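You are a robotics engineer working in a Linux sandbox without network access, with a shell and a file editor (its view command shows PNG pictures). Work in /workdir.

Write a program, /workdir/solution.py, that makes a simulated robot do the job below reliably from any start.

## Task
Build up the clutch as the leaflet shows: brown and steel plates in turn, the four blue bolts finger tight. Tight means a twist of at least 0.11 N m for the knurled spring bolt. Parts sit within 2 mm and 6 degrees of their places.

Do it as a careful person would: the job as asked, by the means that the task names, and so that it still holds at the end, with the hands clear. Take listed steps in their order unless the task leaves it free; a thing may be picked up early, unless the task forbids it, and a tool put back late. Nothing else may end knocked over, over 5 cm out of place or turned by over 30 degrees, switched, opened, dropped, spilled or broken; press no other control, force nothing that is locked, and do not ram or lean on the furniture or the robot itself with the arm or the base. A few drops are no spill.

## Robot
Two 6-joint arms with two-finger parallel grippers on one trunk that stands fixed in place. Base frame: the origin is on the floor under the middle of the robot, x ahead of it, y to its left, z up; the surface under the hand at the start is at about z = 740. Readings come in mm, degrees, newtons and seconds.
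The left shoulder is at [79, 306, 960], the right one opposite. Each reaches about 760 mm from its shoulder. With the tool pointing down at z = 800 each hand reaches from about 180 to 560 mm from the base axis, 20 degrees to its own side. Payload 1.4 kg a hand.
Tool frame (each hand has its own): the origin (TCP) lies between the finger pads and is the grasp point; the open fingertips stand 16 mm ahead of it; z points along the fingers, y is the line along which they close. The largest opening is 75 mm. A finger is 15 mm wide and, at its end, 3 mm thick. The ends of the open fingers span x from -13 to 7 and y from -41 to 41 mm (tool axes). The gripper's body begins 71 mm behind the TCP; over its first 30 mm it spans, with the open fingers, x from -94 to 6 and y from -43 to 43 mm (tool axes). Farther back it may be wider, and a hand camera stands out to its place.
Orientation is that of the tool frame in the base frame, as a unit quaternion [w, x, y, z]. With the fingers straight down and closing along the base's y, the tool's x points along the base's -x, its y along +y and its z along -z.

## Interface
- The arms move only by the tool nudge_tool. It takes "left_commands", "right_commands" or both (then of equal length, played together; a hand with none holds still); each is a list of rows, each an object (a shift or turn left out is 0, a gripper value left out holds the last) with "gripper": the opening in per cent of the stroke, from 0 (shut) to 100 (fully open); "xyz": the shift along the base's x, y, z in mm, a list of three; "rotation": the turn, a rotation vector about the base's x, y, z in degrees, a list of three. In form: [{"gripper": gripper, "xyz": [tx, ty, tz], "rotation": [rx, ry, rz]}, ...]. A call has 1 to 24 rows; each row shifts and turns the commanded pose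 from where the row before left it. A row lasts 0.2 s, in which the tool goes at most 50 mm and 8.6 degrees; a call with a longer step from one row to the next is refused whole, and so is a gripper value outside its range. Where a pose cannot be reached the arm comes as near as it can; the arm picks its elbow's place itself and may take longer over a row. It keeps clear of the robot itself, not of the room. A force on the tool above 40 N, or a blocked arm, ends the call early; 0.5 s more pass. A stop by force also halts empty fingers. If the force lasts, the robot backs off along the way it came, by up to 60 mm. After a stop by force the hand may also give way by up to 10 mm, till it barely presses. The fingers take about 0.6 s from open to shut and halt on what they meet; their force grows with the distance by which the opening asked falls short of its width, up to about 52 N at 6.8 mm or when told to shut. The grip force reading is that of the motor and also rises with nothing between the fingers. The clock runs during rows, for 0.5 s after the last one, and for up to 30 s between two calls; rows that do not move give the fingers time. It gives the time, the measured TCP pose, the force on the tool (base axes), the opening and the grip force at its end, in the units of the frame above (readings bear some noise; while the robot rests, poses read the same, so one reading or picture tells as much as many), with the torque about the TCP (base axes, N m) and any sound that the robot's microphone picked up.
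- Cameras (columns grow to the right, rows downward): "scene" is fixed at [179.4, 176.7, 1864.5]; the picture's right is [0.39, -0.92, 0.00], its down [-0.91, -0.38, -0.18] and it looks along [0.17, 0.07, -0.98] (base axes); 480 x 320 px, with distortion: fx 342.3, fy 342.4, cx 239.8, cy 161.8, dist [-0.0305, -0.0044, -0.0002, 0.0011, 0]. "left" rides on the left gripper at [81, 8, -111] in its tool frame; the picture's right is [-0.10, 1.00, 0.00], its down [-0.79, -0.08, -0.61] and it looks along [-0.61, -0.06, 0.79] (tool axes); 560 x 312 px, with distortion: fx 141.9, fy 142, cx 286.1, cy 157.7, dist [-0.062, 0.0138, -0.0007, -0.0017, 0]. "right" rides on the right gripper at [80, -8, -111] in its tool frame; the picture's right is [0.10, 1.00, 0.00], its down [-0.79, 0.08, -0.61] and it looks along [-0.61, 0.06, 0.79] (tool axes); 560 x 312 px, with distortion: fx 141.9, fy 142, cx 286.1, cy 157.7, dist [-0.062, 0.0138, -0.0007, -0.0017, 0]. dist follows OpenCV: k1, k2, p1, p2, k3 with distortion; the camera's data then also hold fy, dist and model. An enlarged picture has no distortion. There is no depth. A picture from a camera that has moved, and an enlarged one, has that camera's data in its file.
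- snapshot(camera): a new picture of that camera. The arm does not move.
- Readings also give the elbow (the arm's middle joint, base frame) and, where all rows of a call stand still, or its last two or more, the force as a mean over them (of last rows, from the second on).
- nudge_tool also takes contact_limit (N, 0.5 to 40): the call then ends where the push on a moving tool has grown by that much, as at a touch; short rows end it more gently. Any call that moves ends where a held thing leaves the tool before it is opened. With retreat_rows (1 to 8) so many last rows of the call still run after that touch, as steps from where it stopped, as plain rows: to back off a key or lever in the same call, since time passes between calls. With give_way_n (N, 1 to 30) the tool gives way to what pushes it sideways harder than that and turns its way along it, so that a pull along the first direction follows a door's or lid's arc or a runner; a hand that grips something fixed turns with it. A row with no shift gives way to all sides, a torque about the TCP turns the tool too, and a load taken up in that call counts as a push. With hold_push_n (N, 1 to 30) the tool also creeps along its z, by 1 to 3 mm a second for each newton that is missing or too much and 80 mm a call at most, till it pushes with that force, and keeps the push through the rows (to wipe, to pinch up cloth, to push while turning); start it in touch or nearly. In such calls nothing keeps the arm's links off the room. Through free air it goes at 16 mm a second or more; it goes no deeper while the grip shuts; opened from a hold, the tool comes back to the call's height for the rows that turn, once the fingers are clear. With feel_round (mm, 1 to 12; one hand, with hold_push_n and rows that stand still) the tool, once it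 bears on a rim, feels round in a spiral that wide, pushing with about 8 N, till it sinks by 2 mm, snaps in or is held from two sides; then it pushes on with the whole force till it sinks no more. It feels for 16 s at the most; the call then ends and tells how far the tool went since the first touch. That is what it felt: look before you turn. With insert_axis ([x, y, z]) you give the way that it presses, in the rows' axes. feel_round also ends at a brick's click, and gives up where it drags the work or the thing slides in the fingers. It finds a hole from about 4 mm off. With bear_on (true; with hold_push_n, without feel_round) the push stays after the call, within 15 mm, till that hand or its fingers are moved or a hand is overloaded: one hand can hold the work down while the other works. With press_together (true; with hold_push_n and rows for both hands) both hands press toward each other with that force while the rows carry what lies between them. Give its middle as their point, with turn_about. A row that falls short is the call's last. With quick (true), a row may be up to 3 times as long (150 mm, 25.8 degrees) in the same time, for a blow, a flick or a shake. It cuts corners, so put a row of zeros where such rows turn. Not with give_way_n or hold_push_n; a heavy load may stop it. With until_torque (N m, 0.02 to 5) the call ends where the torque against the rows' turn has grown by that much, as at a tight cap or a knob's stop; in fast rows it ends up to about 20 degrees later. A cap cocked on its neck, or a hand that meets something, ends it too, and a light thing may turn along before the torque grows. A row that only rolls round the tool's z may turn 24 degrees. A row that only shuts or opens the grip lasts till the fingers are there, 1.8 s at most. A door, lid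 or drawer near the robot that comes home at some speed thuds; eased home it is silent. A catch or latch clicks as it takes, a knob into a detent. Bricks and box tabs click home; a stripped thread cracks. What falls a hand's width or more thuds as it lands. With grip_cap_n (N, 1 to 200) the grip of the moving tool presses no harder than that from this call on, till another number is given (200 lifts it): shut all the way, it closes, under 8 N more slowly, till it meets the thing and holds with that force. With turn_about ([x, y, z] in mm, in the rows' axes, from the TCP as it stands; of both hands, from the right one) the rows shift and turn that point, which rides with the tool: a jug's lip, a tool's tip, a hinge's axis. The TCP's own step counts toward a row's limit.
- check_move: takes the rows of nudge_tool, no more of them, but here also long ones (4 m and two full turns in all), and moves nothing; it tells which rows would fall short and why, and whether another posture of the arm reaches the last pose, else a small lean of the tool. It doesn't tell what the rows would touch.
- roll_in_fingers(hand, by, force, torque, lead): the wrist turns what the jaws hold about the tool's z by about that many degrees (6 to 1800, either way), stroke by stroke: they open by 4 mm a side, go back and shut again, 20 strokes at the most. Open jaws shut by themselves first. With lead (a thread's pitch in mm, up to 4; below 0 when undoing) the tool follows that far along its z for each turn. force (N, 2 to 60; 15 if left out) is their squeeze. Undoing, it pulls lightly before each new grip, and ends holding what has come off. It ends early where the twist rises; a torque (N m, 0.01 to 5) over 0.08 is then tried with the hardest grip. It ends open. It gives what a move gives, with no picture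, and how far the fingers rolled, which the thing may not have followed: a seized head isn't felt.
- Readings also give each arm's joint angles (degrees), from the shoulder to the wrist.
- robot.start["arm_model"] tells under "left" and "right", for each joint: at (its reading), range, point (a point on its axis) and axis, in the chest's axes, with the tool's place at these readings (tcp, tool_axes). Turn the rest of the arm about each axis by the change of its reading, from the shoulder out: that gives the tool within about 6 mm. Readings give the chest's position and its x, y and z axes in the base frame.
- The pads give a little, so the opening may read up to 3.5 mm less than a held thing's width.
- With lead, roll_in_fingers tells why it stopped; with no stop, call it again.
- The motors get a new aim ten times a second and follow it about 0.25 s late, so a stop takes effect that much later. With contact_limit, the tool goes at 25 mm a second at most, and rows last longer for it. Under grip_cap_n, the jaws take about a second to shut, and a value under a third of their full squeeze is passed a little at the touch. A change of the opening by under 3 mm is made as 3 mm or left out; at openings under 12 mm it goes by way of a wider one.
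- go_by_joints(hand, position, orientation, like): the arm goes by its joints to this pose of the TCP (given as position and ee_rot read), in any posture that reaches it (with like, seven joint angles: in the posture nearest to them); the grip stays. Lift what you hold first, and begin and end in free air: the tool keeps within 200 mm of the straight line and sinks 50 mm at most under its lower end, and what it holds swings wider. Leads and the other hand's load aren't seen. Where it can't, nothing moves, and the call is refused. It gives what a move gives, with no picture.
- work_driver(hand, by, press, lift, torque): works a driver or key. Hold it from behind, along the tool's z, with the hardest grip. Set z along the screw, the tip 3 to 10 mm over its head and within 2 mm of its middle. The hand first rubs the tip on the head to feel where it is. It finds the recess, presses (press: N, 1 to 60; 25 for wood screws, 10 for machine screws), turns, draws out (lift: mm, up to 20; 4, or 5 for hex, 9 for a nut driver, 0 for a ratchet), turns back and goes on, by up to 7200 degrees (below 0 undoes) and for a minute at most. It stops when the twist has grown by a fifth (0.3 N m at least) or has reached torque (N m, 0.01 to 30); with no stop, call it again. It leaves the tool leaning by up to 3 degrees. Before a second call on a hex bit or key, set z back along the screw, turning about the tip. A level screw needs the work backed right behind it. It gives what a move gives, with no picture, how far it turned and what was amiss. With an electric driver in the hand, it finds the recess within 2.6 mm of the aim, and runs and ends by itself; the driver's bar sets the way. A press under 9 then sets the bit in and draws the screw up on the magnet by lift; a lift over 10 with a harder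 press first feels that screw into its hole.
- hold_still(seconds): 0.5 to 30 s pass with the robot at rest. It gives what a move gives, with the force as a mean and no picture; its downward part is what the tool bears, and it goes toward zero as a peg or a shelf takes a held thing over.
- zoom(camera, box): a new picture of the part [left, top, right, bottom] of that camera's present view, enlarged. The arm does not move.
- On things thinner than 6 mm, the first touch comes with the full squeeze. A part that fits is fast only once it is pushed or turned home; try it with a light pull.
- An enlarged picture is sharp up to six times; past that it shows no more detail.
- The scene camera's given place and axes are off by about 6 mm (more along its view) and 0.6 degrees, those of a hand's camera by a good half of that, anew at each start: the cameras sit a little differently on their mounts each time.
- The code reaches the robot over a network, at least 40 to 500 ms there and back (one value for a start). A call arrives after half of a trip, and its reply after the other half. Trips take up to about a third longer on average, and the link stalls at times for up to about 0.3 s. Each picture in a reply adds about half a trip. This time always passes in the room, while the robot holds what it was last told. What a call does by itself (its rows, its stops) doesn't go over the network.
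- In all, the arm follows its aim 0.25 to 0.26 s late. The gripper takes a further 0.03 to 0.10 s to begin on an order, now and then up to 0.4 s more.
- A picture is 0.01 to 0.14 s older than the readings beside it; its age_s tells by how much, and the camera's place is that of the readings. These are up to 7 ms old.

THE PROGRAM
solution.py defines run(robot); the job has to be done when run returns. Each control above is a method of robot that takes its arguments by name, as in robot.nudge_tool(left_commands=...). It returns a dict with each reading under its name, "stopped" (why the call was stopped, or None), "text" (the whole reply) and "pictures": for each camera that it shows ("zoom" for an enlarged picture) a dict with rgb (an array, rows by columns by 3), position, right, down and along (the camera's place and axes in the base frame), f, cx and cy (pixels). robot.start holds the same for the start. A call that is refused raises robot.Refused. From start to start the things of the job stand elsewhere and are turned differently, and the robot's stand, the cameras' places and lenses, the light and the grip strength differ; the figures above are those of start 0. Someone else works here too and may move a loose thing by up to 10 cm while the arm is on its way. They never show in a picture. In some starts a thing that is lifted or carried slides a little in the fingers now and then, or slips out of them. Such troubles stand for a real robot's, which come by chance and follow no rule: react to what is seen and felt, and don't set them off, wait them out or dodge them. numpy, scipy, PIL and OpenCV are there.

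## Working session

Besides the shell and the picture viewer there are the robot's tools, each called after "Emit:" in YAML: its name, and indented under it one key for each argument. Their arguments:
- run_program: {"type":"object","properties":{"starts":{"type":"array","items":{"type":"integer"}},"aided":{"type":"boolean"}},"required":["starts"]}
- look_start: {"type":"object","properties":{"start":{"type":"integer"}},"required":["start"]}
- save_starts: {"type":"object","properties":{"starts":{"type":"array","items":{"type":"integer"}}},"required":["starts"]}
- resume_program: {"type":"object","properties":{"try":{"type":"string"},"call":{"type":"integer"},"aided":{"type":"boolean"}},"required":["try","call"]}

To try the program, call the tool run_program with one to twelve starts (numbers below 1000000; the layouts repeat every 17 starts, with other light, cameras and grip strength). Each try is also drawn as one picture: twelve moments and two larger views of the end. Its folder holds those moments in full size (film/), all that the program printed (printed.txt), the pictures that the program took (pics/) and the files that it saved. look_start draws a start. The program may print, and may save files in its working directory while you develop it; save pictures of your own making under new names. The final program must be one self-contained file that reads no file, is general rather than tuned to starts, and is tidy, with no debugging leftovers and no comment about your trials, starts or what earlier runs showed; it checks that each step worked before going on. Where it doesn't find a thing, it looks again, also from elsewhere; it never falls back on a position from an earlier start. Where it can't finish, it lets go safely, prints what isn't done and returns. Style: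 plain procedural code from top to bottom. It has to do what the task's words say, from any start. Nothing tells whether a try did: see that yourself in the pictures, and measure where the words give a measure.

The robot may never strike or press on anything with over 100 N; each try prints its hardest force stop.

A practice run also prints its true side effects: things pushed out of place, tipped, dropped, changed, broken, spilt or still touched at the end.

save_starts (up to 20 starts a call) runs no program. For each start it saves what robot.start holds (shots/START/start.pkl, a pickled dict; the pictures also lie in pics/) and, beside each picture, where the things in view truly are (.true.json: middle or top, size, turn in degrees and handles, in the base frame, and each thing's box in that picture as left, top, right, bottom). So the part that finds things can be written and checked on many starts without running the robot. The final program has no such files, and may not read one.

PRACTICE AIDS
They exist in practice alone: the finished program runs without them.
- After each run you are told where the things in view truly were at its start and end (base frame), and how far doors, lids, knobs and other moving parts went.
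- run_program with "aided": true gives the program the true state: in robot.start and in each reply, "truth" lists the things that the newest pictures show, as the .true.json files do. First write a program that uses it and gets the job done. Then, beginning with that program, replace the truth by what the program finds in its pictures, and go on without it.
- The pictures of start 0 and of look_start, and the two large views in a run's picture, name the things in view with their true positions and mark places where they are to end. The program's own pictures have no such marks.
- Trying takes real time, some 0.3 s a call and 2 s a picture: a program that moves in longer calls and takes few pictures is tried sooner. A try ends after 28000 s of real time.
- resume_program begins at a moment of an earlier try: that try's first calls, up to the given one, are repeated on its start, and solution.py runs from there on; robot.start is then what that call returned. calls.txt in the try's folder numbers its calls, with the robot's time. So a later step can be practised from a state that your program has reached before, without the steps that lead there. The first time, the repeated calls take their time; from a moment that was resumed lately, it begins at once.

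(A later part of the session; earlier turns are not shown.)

```bash
cd /workdir; cat src/g_find* src/ga_fallen*
```

```text
# ---------------------------------------------------------------- finding things on the table

def middle_of(kind, T):
    return apply(T, [0, 0, (kind["low"] + kind["top"]) / 2])


def spots_round(middle, radius):
    """A grid of points that covers a disc of the table, as far as the arms can work there."""
    steps = np.arange(-radius, radius + 1, 16.0)
    spots = np.array([[x, y, 0] for x in steps for y in steps if np.hypot(x, y) <= radius]) + [middle[0], middle[1], TABLE]
    return spots[(spots[:, 0] > 150) & (spots[:, 0] < 820)]


def cells_of(spots, eye, fineness):
    """Splits the spots till each group looks small from the eye; gives each group's middle and half width."""
    low, high = spots.min(0), spots.max(0)
    middle, half = (low + high) / 2, (high - low).max() / 2 + 8
    if half < max(9.0, fineness * np.linalg.norm(eye - middle)):
        return [(middle, half)]
    side = spots[:, np.argmax(high - low)] < middle[np.argmax(high - low)]
    return cells_of(spots[side], eye, fineness) + cells_of(spots[~side], eye, fineness)


def proposals(view, kind, shift, spots, attitudes):
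    """Poses near the spots where the picture looks like the kind in one of these attitudes over the table, each with its likeness."""
    eye, big = view["camera"][:3, 3], kind["radius"] > 30
    detail = 0.5 if not big else 1.5 if kind["fallen"] else 1.0
    height = np.mean([middle_of(kind, attitude)[2] for attitude in attitudes])
    spots = spots[in_picture(view, project(view, apply(shift, spots)))]
    found = []
    for middle, half in cells_of(spots, apply(inv(shift), eye), 0.065 if big else 0.12) if len(spots) else []:
        patch = close_up(view, apply(shift, middle + [0, 0, height]), 1.4 * half + kind["radius"] + kind["top"] / 2 + 12, detail)
        for higher in (-14, 0, 14) if big and len(attitudes) == 1 and np.linalg.norm(eye - middle) < 350 else (0,):
            for attitude in attitudes:
                level, turned = shift @ frame(middle + attitude[:3, 3] + [0, 0, higher]), frame(R=attitude[:3, :3])
                edges = kind["rough"](apply(inv(level @ turned), eye))
                for likeness, pose in shifted_poses(patch, edges, level @ turned, 1.4 * half / detail, 4, 1.5):
                    point, origin = apply(inv(level), [pose[:3, 3], eye])
                    point = origin + (point - origin) * origin[2] / (origin[2] - point[2])
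                    if np.abs(point).max() < half + 6 and likeness > 0.08:
                        found.append((likeness, level @ frame(point) @ turned))
    poses = []
    for likeness, T in sorted(found, key=lambda pair: -pair[0]):
        if all(np.linalg.norm((T - other)[:3, 3]) > min(kind["radius"], 22) + 4 for _, other in poses):
            poses.append((likeness, T))
    return poses


def right_metal(view, kind, T):
    """The bearing and the washer are alike but for the bearing's brass, which glare may hide on its face."""
    if "brass" not in kind:
        return True
    wall = near_arc(13, kind["top"] / 2, ANY, apply(inv(T), view["camera"][:3, 3]))
    points = apply(T, np.vstack([arc(radius, kind["top"], ANY, step=3) for radius in (7, 9.5, 12)] + [wall])[:, :3])
    red, _, blue = sample(view["image"], project(view, points)[None])[0].T
    return kind["brass"] == (np.percentile((red - blue) / (red + blue + 20) * ~view["hidden"](points), 85) > 0.13)


def examine(view, kind, guess):
    """The pose of a kind that may stand near the guess, and the share of its outline that shows there."""
    distance = np.linalg.norm((guess - view["camera"])[:3, 3])
    patch = close_up(view, middle_of(kind, guess), kind["radius"] + kind["top"] / 2 + 14, max(0.3, distance / view["f"]))
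    tilt = 8 if kind["fallen"] else 1.5
    T, share = search(patch, kind["shape"], guess, (8, 8, 5, tilt, tilt, 10), 4, kind["yaws"], 0.88)
    shown = edges_in_view(view, T, visible(view, kind["shape"], T))[0]
    whole = len(shown) > 0.4 * len(kind["shape"](apply(inv(T), view["camera"][:3, 3])))
    return T, share if whole and right_metal(patch, kind, T) else 0.0


def wanted(bot, name):
    """How many of a kind should still stand on the table."""
    return 1 if "width" not in KINDS[name] else sum(step[0] == name for step in bot["steps"])


def find(bot, camera, view, names, spots, sought=None):
    """The things of these kinds that the picture shows near the spots, as (name, pose) in the frame of the readings.
    Of the sought kind a doubtful one is given if there is no sure one, unless a closer look has ruled it out."""
    shift, fits = bot["shift"][camera], []
    for name in names:
        upright = [flat(0, 0, KINDS[name]["rest"])]
        for _, guess in proposals(view, KINDS[name], shift, spots, upright)[:wanted(bot, name) + 4] if wanted(bot, name) else []:
            built_in = any(apart(shift @ place, guess) < 60 for place in bot["places"]["basket"])
            if name == "basket" or not built_in:
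                pose, share = examine(view, KINDS[name], guess)
                fits.append((share - KINDS[name]["sure"], name, pose))
    things = []
    for margin, name, pose in sorted(fits, key=lambda fit: -fit[0]):
        count = sum(other == name for other, _ in things)
        alone = all(apart(pose, T) > 14 or "green tray" in (name, other) for other, T in things)
        ruled_out = any(apart(shift @ T, pose) < 14 for other, T in bot["mistaken"] if other == name)
        if alone and count < wanted(bot, name) and (margin > 0 or (name == sought and margin > -0.2 and not count and not ruled_out)):
            things.append((name, pose))
    say('  find', camera, {n[:8]: (sum(t[0] == n for t in things), sorted([round(m + KINDS[n]['sure'], 2) for m, o, _ in fits if o == n])[::-1][:wanted(bot, n) + 1]) for n in names if wanted(bot, n)})
    return things


def note(bot, name, place):
    """Keeps a thing's place, in place of an older one near it; the one nearest to the builder comes first."""
    others = [T for T in bot["places"][name] if apart(T, place) > max(14, KINDS[name]["radius"])]
    places = (others + [place])[-wanted(bot, name):]
    bot["places"][name] = sorted(places, key=lambda T: distance_from(BUILDER, T))


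def forget(bot, name, place):
    bot["places"][name] = sorted(bot["places"][name], key=lambda T: apart(T, place))[1:]


def rule_out(bot, part, place):
    """Keeps in mind that a part is not to be had at a place."""
    bot["mistaken"].append((part["name"], place))
    if not part["fallen"]:
        forget(bot, part["name"], place)


def survey(bot, camera, names, spots, sought):
    """Notes where the camera finds things of these kinds."""
    view = panorama(bot, camera, apply(bot["shift"][camera], np.vstack([spots, spots + [0, 0, 60]])))
    for name, pose in find(bot, camera, view, names, spots, sought) if view else []:
        place = inv(bot["shift"][camera]) @ pose
        note(bot, name, flat(*place[:2, 3], TABLE + KINDS[name]["rest"], yaw_of(place)))


def see_landmark(bot, hand, name, radius, more=np.zeros((0, 3))):
    """Looks at the basket or the green tray, to learn how this hand now sees the room.  Gives the picture, or None."""
    if not bot["places"][name]:
        return None
    place = bot["places"][name][0]
    guess = bot["shift"][hand] @ place
    if name == "basket":
        shape, points = lambda eye: basket_shape(eye, bot["solids"]), outline(guess, 62 + radius, 48, 72)
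    else:
        shape, points = near_tray_shape, apply(guess, [[x * (70 + radius), y * (110 + radius), 6] for x in (-1, 0, 1) for y in (-1, 0, 1)])
    view = look(bot, hand, np.vstack([points, more]))
    view["hidden"] = covering(bot, hand, with_basket=name != "basket")
    spread, yaws = (8, 8, 8, 3, 3, 3), (0,) if radius < 20 else (0, -5, 5) if radius < 45 else (0, -6, 6, -12, 12, -18, 18)
    if name == "basket" and not wanted(bot, "pressure plate"):
        pose, rough = search(view, lambda eye: basket_shape(eye, bot["solids"], True), guess, spread, radius, yaws, 0.75)
        pose, share = refit(view, shape, pose, spread, first=(4, 3)) if rough > 0.5 else (pose, rough)
    else:
        pose, share = search(view, shape, guess, spread, radius, yaws, 0.75 if name == "basket" else 0.95)
    shown = in_picture(view, project(view, apply(pose, shape(apply(inv(pose), view["camera"][:3, 3]))[:, :3]))).mean()
    draw(view, shape, pose, share, name)
    say('   ' + name, share, (log6(inv(guess) @ pose).round(2).tolist(), round(shown, 2)) if radius > 12 or share < 0.6 else '')
    if share < 0.55 or shown < 0.6:
        return None
    bot["shift"][hand] = bot["last shift"][hand, name] = pose @ inv(place)
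    return {**view, "hidden": covering(bot, hand)}


def see_basket(bot, radius, more=np.zeros((0, 3))):
    view = see_landmark(bot, BUILDER, "basket", radius, more) or see_landmark(bot, BUILDER, "basket", 45, more)
    if view is None:
        raise RuntimeError("the basket is lost from sight")
    return view


def watch_from(bot, hand, point, lower=0.0):
    """Brings the hand's camera to where it looks down on a point of the table."""
    park(bot, OTHER[hand])
    heading = np.clip(bearing_of(point, shoulder(hand)), -45, 45)
    distance = np.linalg.norm(point[:2] - shoulder(hand)[:2])
    lean = np.clip((distance - 330) / 8, 0, 25)
    reach = np.clip(distance - 40 - 1.5 * lean, 300, 510)
    travel(bot, hand, frame(shoulder(hand) + polar(reach, heading, -30 - lower), tool_rotation(heading, lean)), 0)


def survey_table(bot, name):
    """Looks for the large things, with the scene camera and then with the hands, till one of this kind is found."""
    spots = spots_round((480, 0), 800)
    for hand in SIDE:
        park(bot, hand)
    for camera, point in [("scene", None), (BUILDER, (450, 200)), (BUILDER, (400, 520)), (HELPER, (450, -100)), (BUILDER, (550, 50))]:
        names = [other for other in KINDS if other not in SMALL_PARTS and len(bot["places"][other]) < wanted(bot, other)]
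        if camera in SIDE:
            watch_from(bot, camera, np.array(point, float))
            see_landmark(bot, camera, "basket", 45)
        survey(bot, camera, names, spots if point is None else spots_round(point, 330), name if name != "basket" else None)
        if bot["places"][name]:
            return


def survey_tray(bot, name):
    """Looks for the small parts on and round the green tray, from one side after another, till one of this kind is found."""
    middle = locate(bot, "green tray")[:2, 3]
    for hand, aside in [(BUILDER, (0, 0)), (BUILDER, (60, 130)), (BUILDER, (90, -130)), (HELPER, (90, -100)), (BUILDER, (200, 0))]:
        watch_from(bot, hand, middle + aside)
        if not see_landmark(bot, hand, "green tray", 45):
            see_landmark(bot, hand, "basket", 45)
        survey(bot, hand, SMALL_PARTS, spots_round(middle + np.array([40, 0]), 290 if any(aside) else 230), name)
        if bot["places"][name]:
            return


def survey_for(bot, name):
    """The places of the things of this kind; they are looked for if none is known."""
    if not bot["places"][name]:
        (survey_tray if name in SMALL_PARTS else survey_table)(bot, name)
    return bot["places"][name]


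def locate(bot, name):
    """The place of the nearest thing of this kind."""
    if not survey_for(bot, name):
        raise RuntimeError(f"no {name} is to be seen")
    return bot["places"][name][0]


def check_landmarks(bot):
    """The scene camera tells whether the basket or the green tray has been moved."""
    for hand in SIDE:
        park(bot, hand)
    for name in ("basket", "green tray"):
        if see_landmark(bot, "scene", name, 110):
            old, eye = bot["places"][name][0], bot["pose"]["scene"][:3, 3]
            seen, bot["shift"]["scene"] = bot["shift"]["scene"] @ old, np.eye(4)
            new = flat(*(eye + (seen[:3, 3] - eye) * (TABLE - eye[2]) / (seen[2, 3] - eye[2])), yaw_of(seen))
            say('   landmark', name, log6(inv(old) @ new))
            if apart(old, new) > 12 or abs(yaw_of(inv(old) @ new)) > 6:
                bot["places"][name], bot["last shift"] = [new], {}
                bot["shift"].update(dict.fromkeys(SIDE, np.eye(4)))


# ---------------------------------------------------------------- finding a part that has fallen

METAL = [0.5 * NOT_GREEN, 0.4 * LIGHT, -0.4 * LIGHT]
CONTRASTS = {"push rod": METAL, "pusher": METAL, "bolt": [0.5 * BLUE]}
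STRIKING = ["brown plate", "steel plate", "pressure plate", "spring", "bolt"]


def lowest_of(part, T):
    return min(outline(T, outer, low, high)[:, 2].min() for _, _, outer, low, high in part["solids"])


def fallen_parts(name, tilt):
    """How a part is gripped that lies on a floor with this tilt, once for each way in which it may stand out from it.
    press: how far the fingertips are sent into the floor, so that they surely touch it."""
    part = {**KINDS[name], "fallen": True, "loose": 1.5, "pitch": 6.0, "gap": 12.0, "press": 3.0, "tip": max(0.0, KINDS[name]["tip"])}
    if name == "pusher" and tilt > 90:
        part.update(width=25.6, tip=3.0, touch=7.6)
    if tilt == 0 or name not in CONTRASTS:
        return [{**part, "shape": part["bare"], "rough": part["bare"] if name in SMALL_PARTS else part["rough"]}]
    colours = [[ANY if name == "bolt" and radius < 5 else colour for _, _, radius, _, _ in part["solids"]] for colour in CONTRASTS[name]]
    shapes = [lambda eye, colour=colour: turned_shape(eye, part["solids"], colour) for colour in colours]
    return [{**part, "shape": shape, "rough": shape} for shape in shapes]


def attitudes_of(part, tilt, floor):
    """The poses of a part with this tilt that rests on a floor, with its middle over the origin."""
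    directions = range(0, 360, 45 if tilt < 20 else 20) if tilt % 180 else (0,)
    poses = [frame(R=rot(2, direction) @ rot(1, tilt)) @ frame(-middle_of(part, np.eye(4))) for direction in directions]
    return [raised(T, floor - lowest_of(part, T)) for T in poses]


def accounted_for(bot, eye, part, place):
    """Whether what an eye sees at this place is a thing that stands where it was laid out or built in."""
    small, ray = part["name"] in SMALL_PARTS, middle_of(part, place) - eye
    known = [(name, T) for name in KINDS for T in bot["places"][name] if "width" in KINDS[name]]
    known += [(name, locate(bot, "basket") @ flat(*spot, height)) for name, spot, height in STEPS[:len(STEPS) - len(bot["steps"])]]
    misses = [np.linalg.norm(np.cross(middle_of(KINDS[name], T) - eye, ray)) for name, T in known if (name in SMALL_PARTS) == small]
    return min(misses, default=np.inf) / np.linalg.norm(ray) < (10 if small else 28 * (tilt_of(place) < 9))


def right_colour(view, part, pose):
    """Tells bare steel from the trays' rails and sockets, and a bolt's blue top from its underside with the shank."""
    if part["name"] == "bolt":
        red, _, blue = sample(view["image"], project(view, outline(pose, 2, 9, 10.8))[None])[0].astype(float).T
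        return tilt_of(pose) > 50 or (blue > 1.3 * red).mean() > 0.8
    if part["name"] not in ("push rod", "pusher", "washer"):
        return True
    points = np.vstack([outline(pose, (inner + outer) / 2, 0.2 * low + 0.8 * high, (low + high) / 2) for _, inner, outer, low, high in part["solids"]])
    colours = sample(view["image"], project(view, points)[None])[0].astype(float)
    return ((np.ptp(colours, axis=1) < 0.22 * colours.max(1) + 4) & (colours.max(1) > 55) & ~view["hidden"](points)).mean() > 0.7


def find_fallen(bot, hand, view, name, spots):
    """What looks like parts of this kind that lie about near the spots, as (rating, part, place), the likeliest first."""
    back, found = inv(bot["shift"][hand]), []
    eye = apply(back, view["camera"][:3, 3])
    on_basket = np.linalg.norm(spots[:, :2] - locate(bot, "basket")[:2, 3], axis=1) < 66
    for floor, where in [(4, spots[~on_basket])] + [(48, spots[on_basket])] * (name in STRIKING):
        for tilt in KINDS[name]["tilts"]:
            for part in fallen_parts(name, tilt):
                guesses = proposals(view, part, bot["shift"][hand], where, attitudes_of(part, tilt, floor))
                for guess in [T for _, T in guesses if not accounted_for(bot, eye, part, back @ T) and right_colour(view, part, T)][:3]:
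                    pose, share = examine(view, part, guess)
                    if 0.2 < share < 0.8:
                        pose, share = max((pose, share), examine(view, part, pose), key=lambda fit: fit[1])
                    place = back @ pose
                    astray = max(0.0, abs(lowest_of(part, place) - TABLE - floor - 1) - 8)
                    leaning = abs(wrap(tilt_of(place), 90)) > 12
                    if not accounted_for(bot, eye, part, place) and right_colour(view, part, pose) and abs(tilt_of(place) - tilt) < 32:
                        found.append((share - 0.03 * astray - 0.07 * leaning, part, place))
    found.sort(key=lambda entry: -entry[0])
    say('  fallen', name, [(round(s, 2), (middle_of(KINDS[name], T) - [0, 0, TABLE]).round().tolist(), round(tilt_of(T))) for s, _, T in found[:4]])
    return [entry for entry in found if entry[0] > 0.45]


def seek_fallen(bot, name, points, radius):
    """Looks round these points, from one side after another, for a part that lies about.  Gives the part and its place."""
    found = []
    for aside, point in [(aside, point) for aside in [(0, 0), (40, 110), (40, -110)] for point in points]:
        hand = BUILDER if distance_from(BUILDER, flat(*(point + aside), 0)) < 640 else HELPER
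        watch_from(bot, hand, point + aside)
        if not see_landmark(bot, hand, "basket", 45):
            see_landmark(bot, hand, "green tray", 45)
        spots = spots_round(point, radius)
        view = panorama(bot, hand, apply(bot["shift"][hand], spots))
        for rating, part, place in find_fallen(bot, hand, view, name, spots) if view else []:
            found.append((rating - 0.15 * sum(other == name and apart(T, place) < 14 for other, T in bot["mistaken"]), part, place))
        found.sort(key=lambda entry: -entry[0])
        if found and found[0][0] > (0.65 if name == "spring" else 0.8):
            break
    if not found or found[0][0] < 0.45:
        raise RuntimeError(f"the {name} is not to be found")
    return found[0][1:]


def whereabouts(bot, name, troubles):
    """The next part of this kind and its place.  One that has left the fingers has to be found before any other is taken."""
    if bot["loose"] is not None:
        return seek_fallen(bot, name, [bot["loose"][:2]], min(150 + 25 * troubles, 320))
    if survey_for(bot, name):
        return KINDS[name], bot["places"][name][0]
    last_seen = [T for other, T in bot["vacated"] + bot["mistaken"] if other == name][-2:]
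    return seek_fallen(bot, name, [T[:2, 3] for T in last_seen + bot["places"]["green tray"] + [locate(bot, "basket")]], 200)
```

```bash
cd /workdir; sed -n 1,275p src/h_handle*
```

```text
# ---------------------------------------------------------------- choosing a grip
# A site is where a part is taken or set: the part's pose there, the things round it, and how wide the fingers open.
# A target is the place where a part first meets its guide or its ground, the landmark to steer by, and how far to go on.

BLADE = np.c_[[FINGER_FRONT] * 2 + FINGER_BACK[::-1], np.zeros(7), [FINGER_DEPTHS[0], FINGER_END] + FINGER_DEPTHS[::-1]]
FINGERTIPS = {"tip": 0.0, "touch": 3.5, "offset": 0.0}
BODY_FACE = np.array([-44.0, 0.0, -71.0])
BODY_RADIUS = 50.0
BODY_RIM = np.array([BODY_FACE + polar(BODY_RADIUS, a, z) for a in range(0, 360, 30) for z in (0, -30)])
CAMERA_BODY = np.array([89.0, 0.0, -122.0])
CAMERA_LENS = np.array([81.0, 0.0, -111.0])
TRUNK_FRONT = 195.0
OUT_OF_REACH = 500.0
EASY_REACH = 635.0
FLOOR_LEANS = range(-35, 50, 7)
LANE = (0, 55, 105)


def grasp_pose(part, heading, lean, side=1):
    """The tool's pose in the part's frame, with the middle of the pads' level chord on the part."""
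    R = tool_rotation(heading, lean)
    outward, height = (BLADE @ R.T @ np.c_[polar(1, heading), [0, 0, 1]]).T
    lowest = height.argmin()
    level = height[lowest] + part["touch"] - part["tip"]
    middle = (np.interp(level, height[lowest::-1], outward[lowest::-1]) + np.interp(level, height[lowest:], outward[lowest:])) / 2
    return frame(polar(side * part["offset"], heading + 90) - polar(middle, heading, height[lowest] - part["tip"]), R)


def fingertips(T, opening):
    """The corners of the fingers' ends."""
    return apply(T, [[x, side * (opening / 2 + 2), FINGER_END] for x in BLADE[1:3, 0] for side in (1, -1)])


def solid_points(T, solids):
    """Points on a thing's tubes."""
    points = [polar(outer, a, z) + [*centre, 0] for centre, _, outer, low, high in solids
              for a in np.arange(0, 360, max(5, 170 / outer)) for z in np.arange(high, low, -6)]
    return apply(T, np.reshape(points, (-1, 3)))


def site_at(bot, hand, place, opening, things=(), **more):
    """The site at a place.  In the way are the basket, the green tray's rim and empty sockets, and the given things."""
    shift = bot["shift"][hand]
    solids = [(T, KINDS[name]["solids"]) for name, T in things]
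    solids += [(flat(*T[:2, 3], TABLE), [((0, 0), 0, 8.5, 6, SOCKET_TOPS[name])]) for name, T in bot["vacated"] if name in SOCKET_TOPS]
    points = [solid_points(T, tubes) for T, tubes in solids if 8 < apart(T, place) < 190]
    points += [apply(T, tray_outline(67, 107, 12, 12, ANY, np.zeros(3))[:, :3]) for T in bot["places"]["green tray"]]
    points = np.vstack(points + [solid_points(locate(bot, "basket"), bot["solids"] + KINDS["basket"]["solids"][:1])])
    return {"pose": shift @ place, "back": inv(shift), "opening": opening, "rails": False, "floor": 0.0, "screens": [], "failed": [],
            "obstacles": apply(shift, points[np.linalg.norm(points - place[:3, 3], axis=1) < 190]), **more}


def source_site(bot, hand, part, place, things):
    """Plates lie on rails that run away from the robot, so the fingers have to close across them."""
    shift = bot["shift"][hand]
    return site_at(bot, hand, place, part["width"] + part["gap"], things, rails=part["offset"] > 0 and tilt_of(place) < 8,
                   floor=lowest_of(part, place) if part["fallen"] else 0.0, marks=part_outline(part, shift @ place, 2),
                   screens=[(shift @ T, KINDS[name]["solids"]) for name, T in things if 8 < apart(T, place) < 130 and name in SMALL_PARTS],
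                   failed=[shift @ T for T in bot["failed grips"] if apart(T, place) < part["radius"] + 25])


def target_site(bot, hand, part, target):
    site = site_at(bot, hand, target["place"] @ flat(0, 0, -max(0, target["need"]) - target["extra"]), part["width"] + 3, rails=target["rails"])
    return {**site, "obstacles": np.zeros((0, 3))} if part["offset"] else site


def sink_of(site, T):
    """How far the open fingers reach under the floor on which a fallen part lies."""
    return site["floor"] - fingertips(site["back"] @ T, site["opening"])[:, 2].min()


def reach_cost(hand, T):
    """How awkward a tool pose is, counting the lift from it."""
    if abs(wrap(heading_of(T) - bearing_of(T[:3, 3], shoulder(hand)))) > 95:
        return np.inf
    margin = min(joint_margin(hand, T), joint_margin(hand, raised(T, max(30.0, CARRY_HEIGHT + 25 - T[2, 3]))))
    if margin < 0:
        return np.inf
    q = inverse(hand, T)
    front = min(apply(T, CAMERA_BODY)[0], apply(T, BODY_RIM)[:, 0].min() + 5)
    return 0.5 * abs(q[5]) + abs(q[4] - 90) + 10 * max(0.0, TRUNK_FRONT - front) + 4 * max(0.0, 70 - q[2]) + 100 * max(0.0, 4 - margin)


def site_cost(hand, T, site):
    """How awkward a tool pose is at a site, with how near the hand and its camera come to other things."""
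    cost, placed_tool = reach_cost(hand, T), site["back"] @ T
    if cost > OUT_OF_REACH:
        return np.inf
    sink = max(0.0, sink_of(site, T))
    if sink > 8 or min(apply(placed_tool, CAMERA_BODY)[2] - 18, apply(placed_tool, BODY_RIM)[:, 2].min()) + sink < TABLE + 17:
        return np.inf
    points = apply(inv(T), site["obstacles"])
    body = np.maximum(np.hypot(*(points - BODY_FACE)[:, :2].T) - BODY_RADIUS, points[:, 2] - BODY_FACE[2])
    clearance = np.minimum(np.linalg.norm(points - CAMERA_BODY, axis=1) - 18, body - 3).min(initial=99)
    points = points[in_fingers(points, site["opening"], 5)]
    cost += sum(more for margin, more in ((0.5, 150), (2, 40), (3.5, 20), (5, 10)) if clearance < margin or in_fingers(points, site["opening"], margin).any())
    cost += sum(120 * behind_solids(apply(inv(pose), site["marks"]), apply(inv(pose) @ T, CAMERA_LENS), solids).mean() for pose, solids in site["screens"])
    cost += sum(70 for failed in site["failed"] if np.trace(failed[:3, :3].T @ T[:3, :3]) > 1 + 2 * np.cos(np.radians(20)))
    return cost + 15 * sink + 8 * site["rails"] * max(0.0, abs(wrap(heading_of(placed_tool), 180)) - 25)


def turn_costs(hand, site, grasp, step):
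    return {turn: site_cost(hand, site["pose"] @ flat(0, 0, 0, turn) @ grasp, site) for turn in range(0, 360, step)}


def plan_grasp(bot, hand, part, place, things, target):
    """The easiest grip with which the hand can take the part at its place and set it at the target, or None."""
    first, step = part["headings"]
    ends = [place] + [place @ frame((0, 0, part["top"]), rot(0, 180))] * (part["name"] in REVERSIBLE and tilt_of(place) > 60)
    sources, goal, plans = [source_site(bot, hand, part, end, things) for end in ends], target_site(bot, hand, part, target), []
    for lean, side in [(lean, side) for lean in range(8, 57, 4) for side in ((1, -1) if part["offset"] else (1,))]:
        grasp = grasp_pose(part, first, lean, side)
        setting = turn_costs(hand, goal, grasp, step)
        for k, source in enumerate(sources) if min(setting.values()) < OUT_OF_REACH else ():
            for turn, cost in turn_costs(hand, source, grasp, step).items():
                cost += min(setting[other % 360] for other in range(turn, turn + 360, part["period"] or step))
                plans.append((cost + lean, lean, side, first + turn, k))
    cost, lean, side, heading, k = min(plans, default=[np.inf] * 5)
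    if cost > OUT_OF_REACH + 150 * part["fallen"]:
        return None
    return {"cost": cost, "hand": hand, "part": part, "site": sources[k], "target": target, "grasp": grasp_pose(part, heading, lean, side),
            "pivot": polar(side * part["offset"], heading + 90, part["touch"])}


def basket_target(bot, part, spot):
    return {"place": locate(bot, "basket") @ flat(*spot, part["mouth"]), "landmark": "basket", "need": part["need"], "extra": part["extra"],
            "tolerance": part["tolerance"], "rails": False, "guided": True}


def landmark_for(bot, place):
    """The basket or the green tray, whichever stands nearer to a place."""
    return min([name for name in ("basket", "green tray") if bot["places"][name]], key=lambda name: apart(bot["places"][name][0], place))


def noted_parts(bot):
    return [(name, T) for name in KINDS if "width" in KINDS[name] for T in bot["places"][name]]


def free_places(bot, names):
    """Where parts of these kinds were taken away and nothing stands now, by kinds and the nearest first."""
    return [T for name in names for other, T in sorted(bot["vacated"], key=lambda entry: distance_from(BUILDER, entry[1]))
            if other == name and all(apart(T, taken) > KINDS[name]["radius"] + 12 for _, taken in noted_parts(bot))]


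def stands_for(bot, part, names):
    """Targets for setting a part down upright.  The pressure plate is narrower underneath than the rails are long."""
    places = [flat(*T[:3, 3]) @ (flat(-20, 0, 0, 45) if part["name"] == "pressure plate" else np.eye(4)) for T in free_places(bot, names)]
    return [{"place": T, "landmark": landmark_for(bot, T), "need": -5.0, "extra": 3.5, "tolerance": 3.5, "rails": part["offset"] > 0,
             "guided": False} for T in places]


def clearings(bot):
    """Places with a bare floor: the lane between the brown plates' rails, and where pusher and springs stood."""
    rails = [T[:2, 3] for name, T in bot["vacated"] if name == "brown plate"]
    lane = [flat(*(np.min(rails, axis=0) + np.max(rails, axis=0)) / 2 - [nearer, 0], TABLE + 4) for nearer in LANE if len(rails) > 3]
    return lane + [flat(*T[:2, 3], TABLE + 4) for T in free_places(bot, ["pusher", "spring"])[:3]]


def floor_costs(bot, hand):
    """How awkward it is to touch the floor, by clearing, heading and lean.  Only the lane is roomy."""
    sites = [site_at(bot, hand, place, 36.0, noted_parts(bot)) for place in clearings(bot)]
    costs = {(k, heading, lean): site_cost(hand, site["pose"] @ grasp_pose(FINGERTIPS, heading, lean), site) + 60 * (k >= len(LANE)) + 5 * k
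             for k, site in enumerate(sites) for heading in range(0, 360, 15) for lean in FLOOR_LEANS}
    return {key: cost for key, cost in costs.items() if cost < OUT_OF_REACH}


def plan_laying(part, axis, costs, builder_costs):
    """Where and how to lay down a part whose axis points this way in the hand, so that the builder can take it again for the
    basket: the pusher upright, the others on their sides.  Gives (cost, clearing, heading, lean)."""
    options, on_side = [(np.inf, 0, 0, 0)], part["name"] in REVERSIBLE + ["bolt"]
    for lean in FLOOR_LEANS:
        pointing = tool_rotation(0, lean) @ axis
        tilt, turn = np.degrees(np.arccos(np.clip(pointing[2], -1, 1))), 15 * round(bearing_of(pointing) / 15)
        for (k, heading, _), cost in [entry for entry in costs.items() if entry[0][2] == lean]:
            ends = [(k, (heading + turn + end) % 360, FLOOR_LEANS[0]) for end in (0, 180 * (part["name"] in REVERSIBLE))]
            onward = min(builder_costs.get(key, 400.0) for key in ends) if on_side else 0.0
            options.append((cost + onward + 6 * abs(tilt - 90 * on_side), k, heading, lean))
    return min(options)


def plan_turning(bot, hand, part, place, things):
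    """The easiest grip, across it or by its ends, with which the hand can take a fallen small part to a clearing, or None."""
    costs, builder_costs = floor_costs(bot, hand), floor_costs(bot, BUILDER)
    along, tilt, plans = bearing_of(place[:3, 2]), tilt_of(place), []
    grips = [(part, [along, along + 180] if 15 < tilt < 165 else range(0, 360, 15))]
    if abs(tilt - 90) < 12 and part["name"] != "pusher":
        ends = {"width": part["top"] - part["low"], "touch": (part["top"] + part["low"]) / 2, "squeeze": 15}
        grips.append(({**part, **ends}, [along + 90, along - 90]))
    for gripped, headings in grips:
        site, point = source_site(bot, hand, gripped, place, things), apply(place, [0, 0, gripped["touch"]])
        depth = {"tip": -np.clip(point[2] - site["floor"], 1.0, part["radius"] + 1), "touch": 0.0, "offset": 0.0}
        for lean, heading in [(lean, heading) for lean in FLOOR_LEANS for heading in headings]:
            grasp = inv(place) @ frame(point) @ grasp_pose(depth, heading, lean)
            cost = site_cost(hand, site["pose"] @ grasp, site) + 2 * max(0, 7 - lean) + 0.5 * lean + 40 * (gripped is not part)
            if cost < OUT_OF_REACH:
                plans.append({"cost": cost + plan_laying(part, grasp[2, :3], costs, builder_costs)[0], "hand": hand, "part": gripped,
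                              "site": site, "target": None, "grasp": grasp, "pivot": np.array([0, 0, gripped["touch"]])})
    return min([plan for plan in plans if plan["cost"] < np.inf], key=lambda plan: plan["cost"], default=None)


def choose_route(bot, part, place, things, target, far):
    """Which hand takes the part, with which grip and where to: the builder to the basket if that is easy, else either hand to
    a nearer place.  A small part that has tipped over goes to a clearing first, where there is room to take it from the side."""
    nearer = EASY_REACH if part["fallen"] else distance_from(BUILDER, place) - 30
    best, any_stand = [[stand for stand in stands_for(bot, part, names) if distance_from(BUILDER, stand["place"]) < nearer]
                       for names in (part["stands"][:1], part["stands"])]
    routes = [(HELPER, stand) for stand in best[:2] if far] + [(BUILDER, target)] + [(hand, stand) for stand in any_stand[:4] for hand in SIDE]
    turnings = [(hand, None) for hand in SIDE if part["fallen"] and part["name"] in SMALL_PARTS]
    cramped = tilt_of(place) > 70 and all(apart(place, clearing) > 40 for clearing in clearings(bot))
    for choices in (turnings * cramped + routes, turnings):
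        plans = []
        for hand, goal in choices:
            plan = plan_grasp(bot, hand, part, place, things, goal) if goal else plan_turning(bot, hand, part, place, things)
            plans += [(site_cost(hand, plan["site"]["pose"] @ plan["grasp"], plan["site"]), plan)] if plan else []
            if plans and plans[-1][0] < OUT_OF_REACH / 2:
                break
        if plans:
            strain, plan = min(plans, key=lambda entry: entry[0])
            say('plan', plan['hand'], part['name'], plan['target'] and plan['target']['place'][:3, 3].round(), 'w', plan['part']['width'], 'head', round(heading_of(plan['site']['pose'] @ plan['grasp'])), 'lean', round(180 - tilt_of(plan['site']['pose'] @ plan['grasp'])), round(180 - tilt_of(plan['grasp'])), 'cost', round(strain), round(plan['cost']))
            return plan
    rule_out(bot, part, place)
    raise RuntimeError(f"the {part['name']} is out of reach")


# ---------------------------------------------------------------- steering by pictures
# A sighting is the tool's goal as the newest picture shows it, the way up from there, and the point of the tool that counts.

def miss_of(bot, hand, seen):
    """How far the hand is from a sighted goal: sideways (a vector), above it, and turned."""
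    here = bot["pose"][hand]
    miss = apply(here, seen["point"]) - apply(seen["goal"], seen["point"])
    above = float(miss @ seen["up"])
    return miss - above * seen["up"], above, float(np.linalg.norm(difference(here, seen["goal"])[1]))


def way_again(bot, hand, seen, height, clear):
    """Legs that rise to `clear` over the goal and come down to `height` over it.  Small misses are partly chance,
    so they are only partly made up for."""
    here, up = bot["pose"][hand], seen["up"]
    aside, above, turn = miss_of(bot, hand, seen)
    R = seen["goal"][:3, :3] if turn > 1.2 else here[:3, :3]
    point = apply(here, seen["point"])
    for miss in (aside, (above - height) * up):
        point = point - miss * np.clip(0.4 + np.linalg.norm(miss) / 6, 0.55, 1.0)
    legs = [(raised(here, clear - above, up), 12)] if clear - above > 2 else []
    return legs + way_down(hand, frame(point - R @ seen["point"], R), max(clear - height, 13.0), up)


def steer(bot, hand, sight, height, clear, tolerance, heights, angle=2.0, ground=0.0):
    """Comes down again and again till a picture shows the hand at `height` over the goal, or resting on something
    within `ground` over that.  Gives that sighting."""
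    pressed, blocked = 0.0, 0
    for attempt in range(12):
        seen = sight()
        aside, above, turn = miss_of(bot, hand, seen)
        say('   steer', height, 'aside', rot(2, -heading_of(seen['goal'])) @ aside, 'above', above, 'turn', turn, 'pressed', pressed)
        slack = 1 + 0.15 * max(0, attempt - 3)
        down = heights[0] * slack < above - height < max(heights[1] * slack, ground * (pressed > 0))
        if down and np.linalg.norm(aside) < tolerance * slack and turn < angle * slack:
            return seen
        if pressed > 6 and not down and above - height < 14:
            raise RuntimeError("the hand comes down on something")
        far = np.linalg.norm(aside) > 6 or turn > 5
        legs = way_again(bot, hand, seen, max(height, clear) if far else above if down and pressed else height, clear)
        move(bot, hand, legs)
        short = (bot["pose"][hand] - legs[-1][0])[:3, 3] @ seen["up"]
        pressed = pressed + min(short, 4.0) if short > 1.5 else pressed * (down and short > -1.5)
        blocked += "out of reach" in bot["reply"]["text"]
        if blocked > 2:
            raise RuntimeError("the hand can't get to its goal")
    raise RuntimeError("the hand doesn't settle at its goal")
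```

```bash
cd /workdir; sed -n '276,$p' src/h_handle*; cat src/ha_seat*
```

```text
# ---------------------------------------------------------------- picking

def part_outline(part, pose, extra=0.0):
    return outline(pose, part["radius"] + extra, part["low"] - extra / 2, part["top"] + extra / 2)


def play_in_fingers(part, pose, pivot):
    """Information matrix of a gripped part's pose: it mostly pivots between the pads or slides along its axis."""
    pads = inv(pose) @ frame(apply(pose, pivot))
    moves = np.array([log6(pads @ exp6(0.01 * unit) @ inv(pads)) / 0.01 for unit in np.eye(6)]).T
    loose = part["loose"]
    spread = moves @ np.diag(np.array([loose, 0.3, loose, 3 * loose, part["pitch"], 3 * loose]) ** 2) @ moves.T
    return np.linalg.inv(spread + np.diag([0, 0, 0.7 ** 2, 0, 0, 2.0 ** 2]))


def check_held(bot, hand, view=None):
    """Finds how the held part sits in the fingers."""
    held, tool = bot["held"][hand], bot["pose"][hand]
    shape, guess = held["part"]["bare"], tool @ held["pose"]
    view = view or look(bot, hand, part_outline(held["part"], guess, 5))
    view = {**view, "hidden": covering(bot, hand, with_held=False)}
    starts = [guess] + [T for _, T in shifted_poses(view, visible(view, shape, guess), guess, 25)]
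    pose, share = max([refit(view, shape, T, held["play"], tool @ held["taken"], (9, 6)) for T in starts], key=lambda fit: fit[1])
    draw(view, shape, pose, share, held["part"]["name"])
    if share > held["part"]["sure"] - 0.32:
        held["pose"] = inv(tool) @ pose
    say('   held', share, log6(inv(held['taken']) @ held['pose']), bot['opening'][hand])


def look_round(bot, hand, part, place):
    """From over a place: the part as it lies there, its place, the things round it, and whether it is seen to lie level."""
    name, small = part["name"], part["name"] in SMALL_PARTS
    landmark = landmark_for(bot, place) if part["fallen"] else "green tray" if small else None
    level = bool(landmark and see_landmark(bot, hand, landmark, 30))
    view = look(bot, hand, part_outline(part, bot["shift"][hand] @ place, 50 if small else 40))
    spots, back, things = spots_round(middle_of(part, place), 56 if small else 48), inv(bot["shift"][hand]), []
    if part["fallen"]:
        found = [entry[1:] for entry in find_fallen(bot, hand, view, name, spots)]
    else:
        things = [(other, back @ T) for other, T in find(bot, hand, view, SMALL_PARTS if small else [name], spots, name)]
        found = sorted([(part, T) for other, T in things if other == name], key=lambda entry: apart(entry[1], place))
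    if not found:
        rule_out(bot, part, place)
        raise RuntimeError(f"the {name} is not where it was seen")
    part, seen = found[0]
    say('found', name, log6(inv(place) @ seen), tilt_of(seen), len(things), level)
    taken = [T for _, T in things] + [place] * (not part["fallen"])
    things += [(other, T) for other, T in noted_parts(bot) if other in SMALL_PARTS and all(apart(T, known) > 14 for known in taken)]
    return part, seen, [(other, T) for other, T in things if T is not seen], level and tilt_of(seen) < (7 if part["fallen"] else 2.5)


def grip(bot, plan, things, level):
    """From over the part: comes down round it, grips it and lifts it."""
    hand, part, site, planned = plan["hand"], plan["part"], plan["site"], plan["site"]["pose"]
    shift, pose, grasp = inv(site["back"]), planned, plan["grasp"]
    things = [(name, shift @ T) for name, T in things]
    along_axis = tilt_of(site["back"] @ pose) < 50 and plan["target"] is not None
    up = pose[:3, 2] if along_axis else shift[:3, 2]
    press = part["press"] + min(len(site["failed"]), 3) if part["fallen"] and (part["top"] < 5 or sink_of(site, pose @ grasp) > -2.5) else 0.0
    if press:
        grasp = inv(pose) @ raised(pose @ grasp, (sink_of(site, pose @ grasp) if part["top"] > 5 else 0.0) - press, up)
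    clear = (part_outline(part, pose) @ up).max() - (fingertips(pose @ grasp, 0) @ up).min() + 5
    upright = shift[:3, :3] if level else pose[:3, :3]
    tilt = (0.15 if part["name"] == "bolt" else 0.6) if level else 4.0 if part["fallen"] else 1.5
    bot["failed grips"].append(site["back"] @ pose @ grasp)
    move(bot, hand, way_down(hand, raised(pose @ grasp, clear + 3, up), 13))

    def sight():
        nonlocal pose
        view = {**look(bot, hand, part_outline(part, pose, 7)), "hidden": covering(bot, hand, others=things)}
        expected = frame(pose[:3, 3], upright @ rot(2, yaw_of(frame(R=upright.T) @ pose)))
        pose, share = search(view, part["shape"], pose, (5, 5, 5, tilt, tilt, 3), 7, enough=0.9, expected=expected)
        draw(view, part["shape"], pose, share, part["name"])
        say('   part', share, log6(inv(expected) @ pose))
        if share < 0.4:
            raise RuntimeError(f"the {part['name']} is lost from sight")
        spin = 0.0 if part["period"] else yaw_of(inv(planned) @ pose)
        return {"goal": pose @ flat(0, 0, 0, -spin) @ grasp, "up": pose[:3, 2] if along_axis else up, "point": [0, 0, FINGER_END]}

    seen = steer(bot, hand, sight, 0.0, clear, 1.6, (-1.5, 1.2), ground=3 + 1.5 * press)
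    taken, pivot = inv(bot["pose"][hand]) @ pose, plan["pivot"]
    if play(bot, hand, [grip_row(0)], grip_cap_n=part["squeeze"]):
        send(bot, hand, [grip_row(0)])
    say('grip', bot['opening'][hand], bot['reply'][hand + '_finger_force'], log6(plan['grasp'] @ taken))
    if not -5 < bot["opening"][hand] - part["width"] < 2:
        send(bot, hand, [grip_row(part["width"] + part["gap"])])
        raise RuntimeError(f"the fingers missed the {part['name']}")
    bot["failed grips"].pop()
    taken = frame([0, -apply(taken, pivot)[1], 0]) @ taken
    bot["held"][hand] = {"part": part, "pose": taken, "taken": taken, "play": play_in_fingers(part, taken, pivot),
                         "for basket": bool(plan["target"]) and plan["target"]["guided"]}
    return seen["up"]


def pick(bot, part, place, target):
    """Takes the part at a place, by the route that suits what a close look shows.  Gives that plan."""
    name, noted, far = part["name"], place, distance_from(BUILDER, place) > EASY_REACH + 65 * (part["name"] == "brown plate")
    things, level, hand = [entry for entry in noted_parts(bot) if entry[0] in SMALL_PARTS], False, None
    for side in SIDE if name in SMALL_PARTS else ():
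        bot["shift"][side] = bot["last shift"].get((side, landmark_for(bot, place)), bot["shift"][side])
    for turn in range(5):
        plan = choose_route(bot, part, place, things, target, far)
        goal = plan["site"]["pose"] @ plan["grasp"]
        hover = raised(goal, part_outline(part, plan["site"]["pose"])[:, 2].max() - fingertips(goal, 0)[:, 2].min() + 45)
        opening = plan["part"]["width"] + part["gap"]
        if plan["hand"] == hand and (turn > 1 or np.linalg.norm(difference(bot["pose"][hand], hover)[1]) < 15):
            break
        hand = plan["hand"]
        park(bot, OTHER[hand])
        travel(bot, hand, hover, opening)
        part, place, things, level = look_round(bot, hand, part, place)
    else:
        raise RuntimeError(f"neither hand gets at the {name}")
    if apart(bot["pose"][hand], hover) > 12 or abs(bot["opening"][hand] - opening) > 3 or np.linalg.norm(difference(bot["pose"][hand], hover)[1]) > 25:
        travel(bot, hand, hover, opening)
    up = grip(bot, plan, things, level)
    bot["loose"] = None
    if not part["fallen"]:
        forget(bot, name, place)
        origin = flat(*(place if level else noted)[:2, 3], TABLE + part["rest"])
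        bot["vacated"] += [(name, origin)] * all(apart(origin, T) > part["radius"] + 10 for _, T in bot["vacated"])
    lift(bot, hand, 40, up)
    return plan


# ---------------------------------------------------------------- setting parts down

def see_target(bot, hand, target, radius=7):
    held = bot["held"][hand]
    near = apart(bot["places"][target["landmark"]][0], target["place"]) < 60
    more = part_outline(held["part"], bot["pose"][hand] @ held["pose"], 3) if near else np.zeros((0, 3))
    view = see_landmark(bot, hand, target["landmark"], radius, more) or see_landmark(bot, hand, target["landmark"], radius + 35, more)
    if view is None:
        raise RuntimeError(f"the {target['landmark']} is lost from sight")
    return view if near else None


def aim_at(bot, hand, target, offset=0.0):
    """The sighting that has the held part at the target, `offset` farther from the hand."""
    held, place = bot["held"][hand], bot["shift"][hand] @ target["place"]
    goal = place @ flat(0, 0, 0, held["turn"]) @ inv(held["pose"])
    return {"goal": frame(polar(offset, heading_of(goal))) @ goal, "up": place[:3, 2], "point": apply(held["pose"], [0, 0, held["part"]["low"]])}


def lower_in(bot, hand, target):
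    """Lowers the held part step by step from where it hovers.  Tells whether it went in, and where the hand was last sent."""
    seen, need = aim_at(bot, hand, target), target["need"]
    sent, aimed = bot["pose"][hand], miss_of(bot, hand, seen)[1]
    step = aimed + np.clip(need + 3, 0, 2.5)
    while True:
        lower = raised(sent, -step, seen["up"])
        move(bot, hand, [(lower, 2.5)], origin=sent)
        sent, aimed = lower, aimed - step
        see_target(bot, hand, target)
        aside, above, turn = miss_of(bot, hand, aim_at(bot, hand, target))
        say('   lower', aimed, 'aside', rot(2, -heading_of(seen['goal'])) @ aside, 'above', above, 'turn', turn, bot['reply'][hand + '_wrist_force'])
        if above < -need or above - aimed > (3.5 if above > -1 else 7.0):
            return above < -need, sent
        step = np.clip(need + aimed + 1, 3, max(3, 3 - aimed))


def bring(bot, hand, target):
    """Brings the held part into its guide.  A picture tells distance worst, so new tries go a little nearer or farther.
    Gives where the hand was last sent."""
    held = bot["held"][hand]
    part = held["part"]
    bot["shift"][hand] = bot["last shift"].get((hand, target["landmark"]), bot["shift"][hand])
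    costs = turn_costs(hand, target_site(bot, hand, part, target), inv(held["pose"]), part["period"] or 5)
    held["turn"] = min(costs, key=costs.get)
    if costs[held["turn"]] == np.inf:
        raise RuntimeError(f"the {part['name']} can't be set as it is held")
    over = max(0, TABLE + POST_TOP - target["place"][2, 3] - part["low"]) + 25
    say('bring', hand, held['part']['name'], held['turn'], costs[held['turn']], inverse(hand, aim_at(bot, hand, target)['goal']))
    travel(bot, hand, raised(aim_at(bot, hand, target)["goal"], over))
    see_target(bot, hand, target, 30)
    check_held(bot, hand)
    goal = aim_at(bot, hand, target)["goal"]
    move(bot, hand, [(raised(goal, over - 5), 12)] + way_down(hand, raised(goal, 12), 13))
    for offset in (-0.2, -0.9, 0.7, 0.0, -1.7, 1.5, -2.7, 2.5, -4.0, 3.8):
        def sight():
            check_held(bot, hand, see_target(bot, hand, target))
            return aim_at(bot, hand, target, offset)

        seen = steer(bot, hand, sight, 3.5, 12.0, target["tolerance"], (-2.5, 2.5), 1.5)
        again = way_again(bot, hand, seen, 3.5, 12.0)
        entered, sent = lower_in(bot, hand, target)
        if entered:
            return sent
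        move(bot, hand, again, origin=sent)
    raise RuntimeError(f"the {held['part']['name']} doesn't go in")


def set_part(bot, hand, target):
    """Sets the held part at the target, lets go and lifts the hand off it."""
    part = bot["held"][hand]["part"]
    sent = bring(bot, hand, target)
    up = bot["shift"][hand][:3, 2]
    if target["extra"]:
        lower = raised(sent, -target["extra"], up)
        move(bot, hand, [(lower, 2.5)], origin=sent)
        sent = lower
    lose_hold(bot, hand)
    send(bot, hand, [grip_row(part["width"] + 3), STILL])
    lift(bot, hand, 55, up, sent)


def set_down(bot, hand, stand):
    name = bot["held"][hand]["part"]["name"]
    set_part(bot, hand, stand)
    note(bot, name, stand["place"])
    bot["loose"] = None


def lay_down(bot, hand):
    """Lowers the held part in a clearing till it or the fingers touch the floor, and lets go."""
    held = bot["held"][hand]
    cost, k, heading, lean = plan_laying(held["part"], held["pose"][:3, 2], floor_costs(bot, hand), floor_costs(bot, BUILDER))
    if cost == np.inf:
        raise RuntimeError(f"there is no room to lay the {held['part']['name']} down")
    place = clearings(bot)[k] @ grasp_pose(FINGERTIPS, heading, lean)
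    lowest = min(lowest_of(held["part"], place @ held["pose"]), TABLE + 4)
    say('lay', hand, cost, k, place[:3, 3], heading, lean, tilt_of(place @ held['pose']), lowest - TABLE)
    travel(bot, hand, bot["shift"][hand] @ raised(place, TABLE + 64 - lowest))
    see_landmark(bot, hand, landmark_for(bot, place), 45)
    move(bot, hand, way_down(hand, bot["shift"][hand] @ raised(place, TABLE + 30 - lowest), 20))
    sent = bot["pose"][hand]
    for _ in range(16):
        lower = raised(sent, -4)
        move(bot, hand, [(lower, 2)], origin=sent)
        sent = lower
        say('   sink', (bot["pose"][hand] - sent)[:3, 3], bot['reply'][hand + '_wrist_force'])
        if (bot["pose"][hand] - sent)[2, 3] > 4.5:
            break
    lose_hold(bot, hand)
    send(bot, hand, [grip_row(held["part"]["width"] + 8), STILL])
    lift(bot, hand, 60, origin=sent)


def put_away(bot, hand):
    """Sets what the hand holds down where it can be taken again."""
    held = bot["held"][hand]
    park(bot, OTHER[hand])
    for stand in stands_for(bot, held["part"], held["part"]["stands"]):
        if min(turn_costs(hand, target_site(bot, hand, held["part"], stand), inv(held["pose"]), held["part"]["period"] or 5).values()) < OUT_OF_REACH:
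            return set_down(bot, hand, stand)
    return lay_down(bot, hand)


# ---------------------------------------------------------------- checking that a part sits

def tipped(direction, angle):
    """A turn that raises the side toward `direction`."""
    return exp6(np.r_[0, 0, 0, polar(angle, direction - 90)])


def see_seat(bot, name, spot, height):
    """A picture of the basket from the builder's hand, and the part's seat in it."""
    part, basket = KINDS[name], locate(bot, "basket")
    view = see_basket(bot, 12, outline(bot["shift"][BUILDER] @ basket, 40, height, height + part["top"] + 12))
    return view, bot["shift"][BUILDER] @ basket @ flat(*spot, height)


def sits(view, name, seat, doubt):
    """Whether the picture shows the part level on its seat, with this much less of its outline than a sure find."""
    part = KINDS[name]
    fits = [refit(view, part["bare"], seat @ flat(0, 0, 0, yaw), (0.7, 0.7, 1, 1, 1, 2), first=(5, 4)) for yaw in ((0,) if part["period"] else part["yaws"])]
    pose, share = max(fits, key=lambda fit: fit[1])
    off = inv(seat) @ pose
    draw(view, part["bare"], pose, share, name)
    say('SEAT', name, share, log6(off))
    return share > part["sure"] - doubt and abs(off[2, 3]) < 1.7 and tilt_of(off) < 2.5 and right_metal(view, part, pose)


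def hang_of(view, name, seat):
    """The pose, in its seat's frame, of a part that hangs on its guide; None if the picture shows no such part."""
    part = KINDS[name]
    room = max(8.0, part["mouth"] + 2 - (seat[2, 3] - TABLE))
    steepest = 12 if part["radius"] > 30 else 36 if part["top"] < 5 else 9
    guesses = [seat @ flat(0, 0, lift) @ tipped(direction, angle) for lift in np.linspace(2, room, int(room / 5) + 2)
               for angle in np.linspace(0, steepest, 4) for direction in range(0, 360 if angle else 1, 45)]
    found = [pair for T in guesses for pair in shifted_poses(view, visible(view, part["bare"], T), T, 12, 1)]
    fits = [refit(view, part["bare"], T, (2, 2, 4, 5, 5, 3), first=(9, 6, 5)) for _, T in sorted(found, key=lambda pair: -pair[0])[:12]]
    pose, share = max(fits, key=lambda fit: fit[1], default=(seat, 0.0))
    draw(view, part["bare"], pose, share, name)
    say('HANG', name, share, log6(inv(seat) @ pose))
    return inv(seat) @ pose if share > part["sure"] - 0.15 and right_metal(view, part, pose) else None


def press_home(bot, name, spot, height, hang):
    """Presses with the shut fingertips on the high side of a part that hangs."""
    part, hand = KINDS[name], BUILDER
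    seat = locate(bot, "basket") @ flat(*spot, height)
    high = bearing_of(-hang[:3, 2])
    tips = {"tip": 0.0, "touch": 0.05, "offset": 0.0}
    _, inner, outer, _, top = max(part["solids"], key=lambda solid: solid[2])
    radius = 0.0 if outer < 5 else max(outer - 7, (inner + outer) / 2 + 0.5, 0.8 * outer)
    options = []
    for aside in range(-180, 180, 15):
        point = apply(hang, hang[:3, :3].T @ polar(radius, high + aside) + [0, 0, top])
        site = site_at(bot, hand, seat @ flat(*point[:2], max(top, point[2] - 8)), 0.0)
        lower = radius * np.sin(np.radians(tilt_of(hang))) * (1 - np.cos(np.radians(aside)))
        for lean in range(8, 53, 8) if lower < 0.3 * radius * np.sin(np.radians(tilt_of(hang))) + 0.5 else ():
            options += [(cost + lean + 40 * lower, lean, turn, tuple(point)) for turn, cost in turn_costs(hand, site, grasp_pose(tips, 0, lean), 15).items()]
    cost, lean, turn, point = min(options)
    say('tamp', cost, lean, turn, np.array(point), high, tilt_of(hang))
    if cost > OUT_OF_REACH:
        raise RuntimeError(f"the {name} hangs out of reach")
    touch = seat @ frame(point) @ grasp_pose(tips, turn, lean)
    over = max(12.0, POST_TOP + 4 - height - point[2])
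    travel(bot, hand, raised(bot["shift"][hand] @ touch, over + 15), 0)

    def sight():
        see_seat(bot, name, spot, height)
        return {"goal": bot["shift"][hand] @ touch, "up": bot["shift"][hand][:3, 2], "point": [FINGER_FRONT, 0, FINGER_END]}

    seen = steer(bot, hand, sight, 4.0, over, 1.4, (-2.5, 2.5))
    sent, depth = bot["pose"][hand], -miss_of(bot, hand, seen)[1]
    while depth < min(point[2] - top + 5, 20) and (bot["pose"][hand] - sent)[2, 3] < 7:
        lower = raised(sent, -4, seen["up"])
        move(bot, hand, [(lower, 2)], origin=sent)
        sent, depth = lower, depth + 4
        say('   press', depth, (bot["pose"][hand] - sent)[:3, 3], bot['reply'][hand + '_wrist_force'])
    lift(bot, hand, 60, seen["up"], sent)


def settle(bot, name, spot, height):
    """Sees to it that the part that was let go sits.  Tells whether it does."""
    for attempt in range(5):
        view, seat = see_seat(bot, name, spot, height)
        if sits(view, name, seat, 0.12 + 0.02 * attempt):
            return True
        hang = hang_of(view, name, seat)
        if hang is None or (abs(hang[2, 3]) < 1.7 and tilt_of(hang) < 2.5):
            watch_from(bot, BUILDER, seat[:2, 3] + [(0, 0), (0, 90), (0, -90)][attempt % 3], 60)
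        else:
            press_home(bot, name, spot, height, hang)
    return False
```

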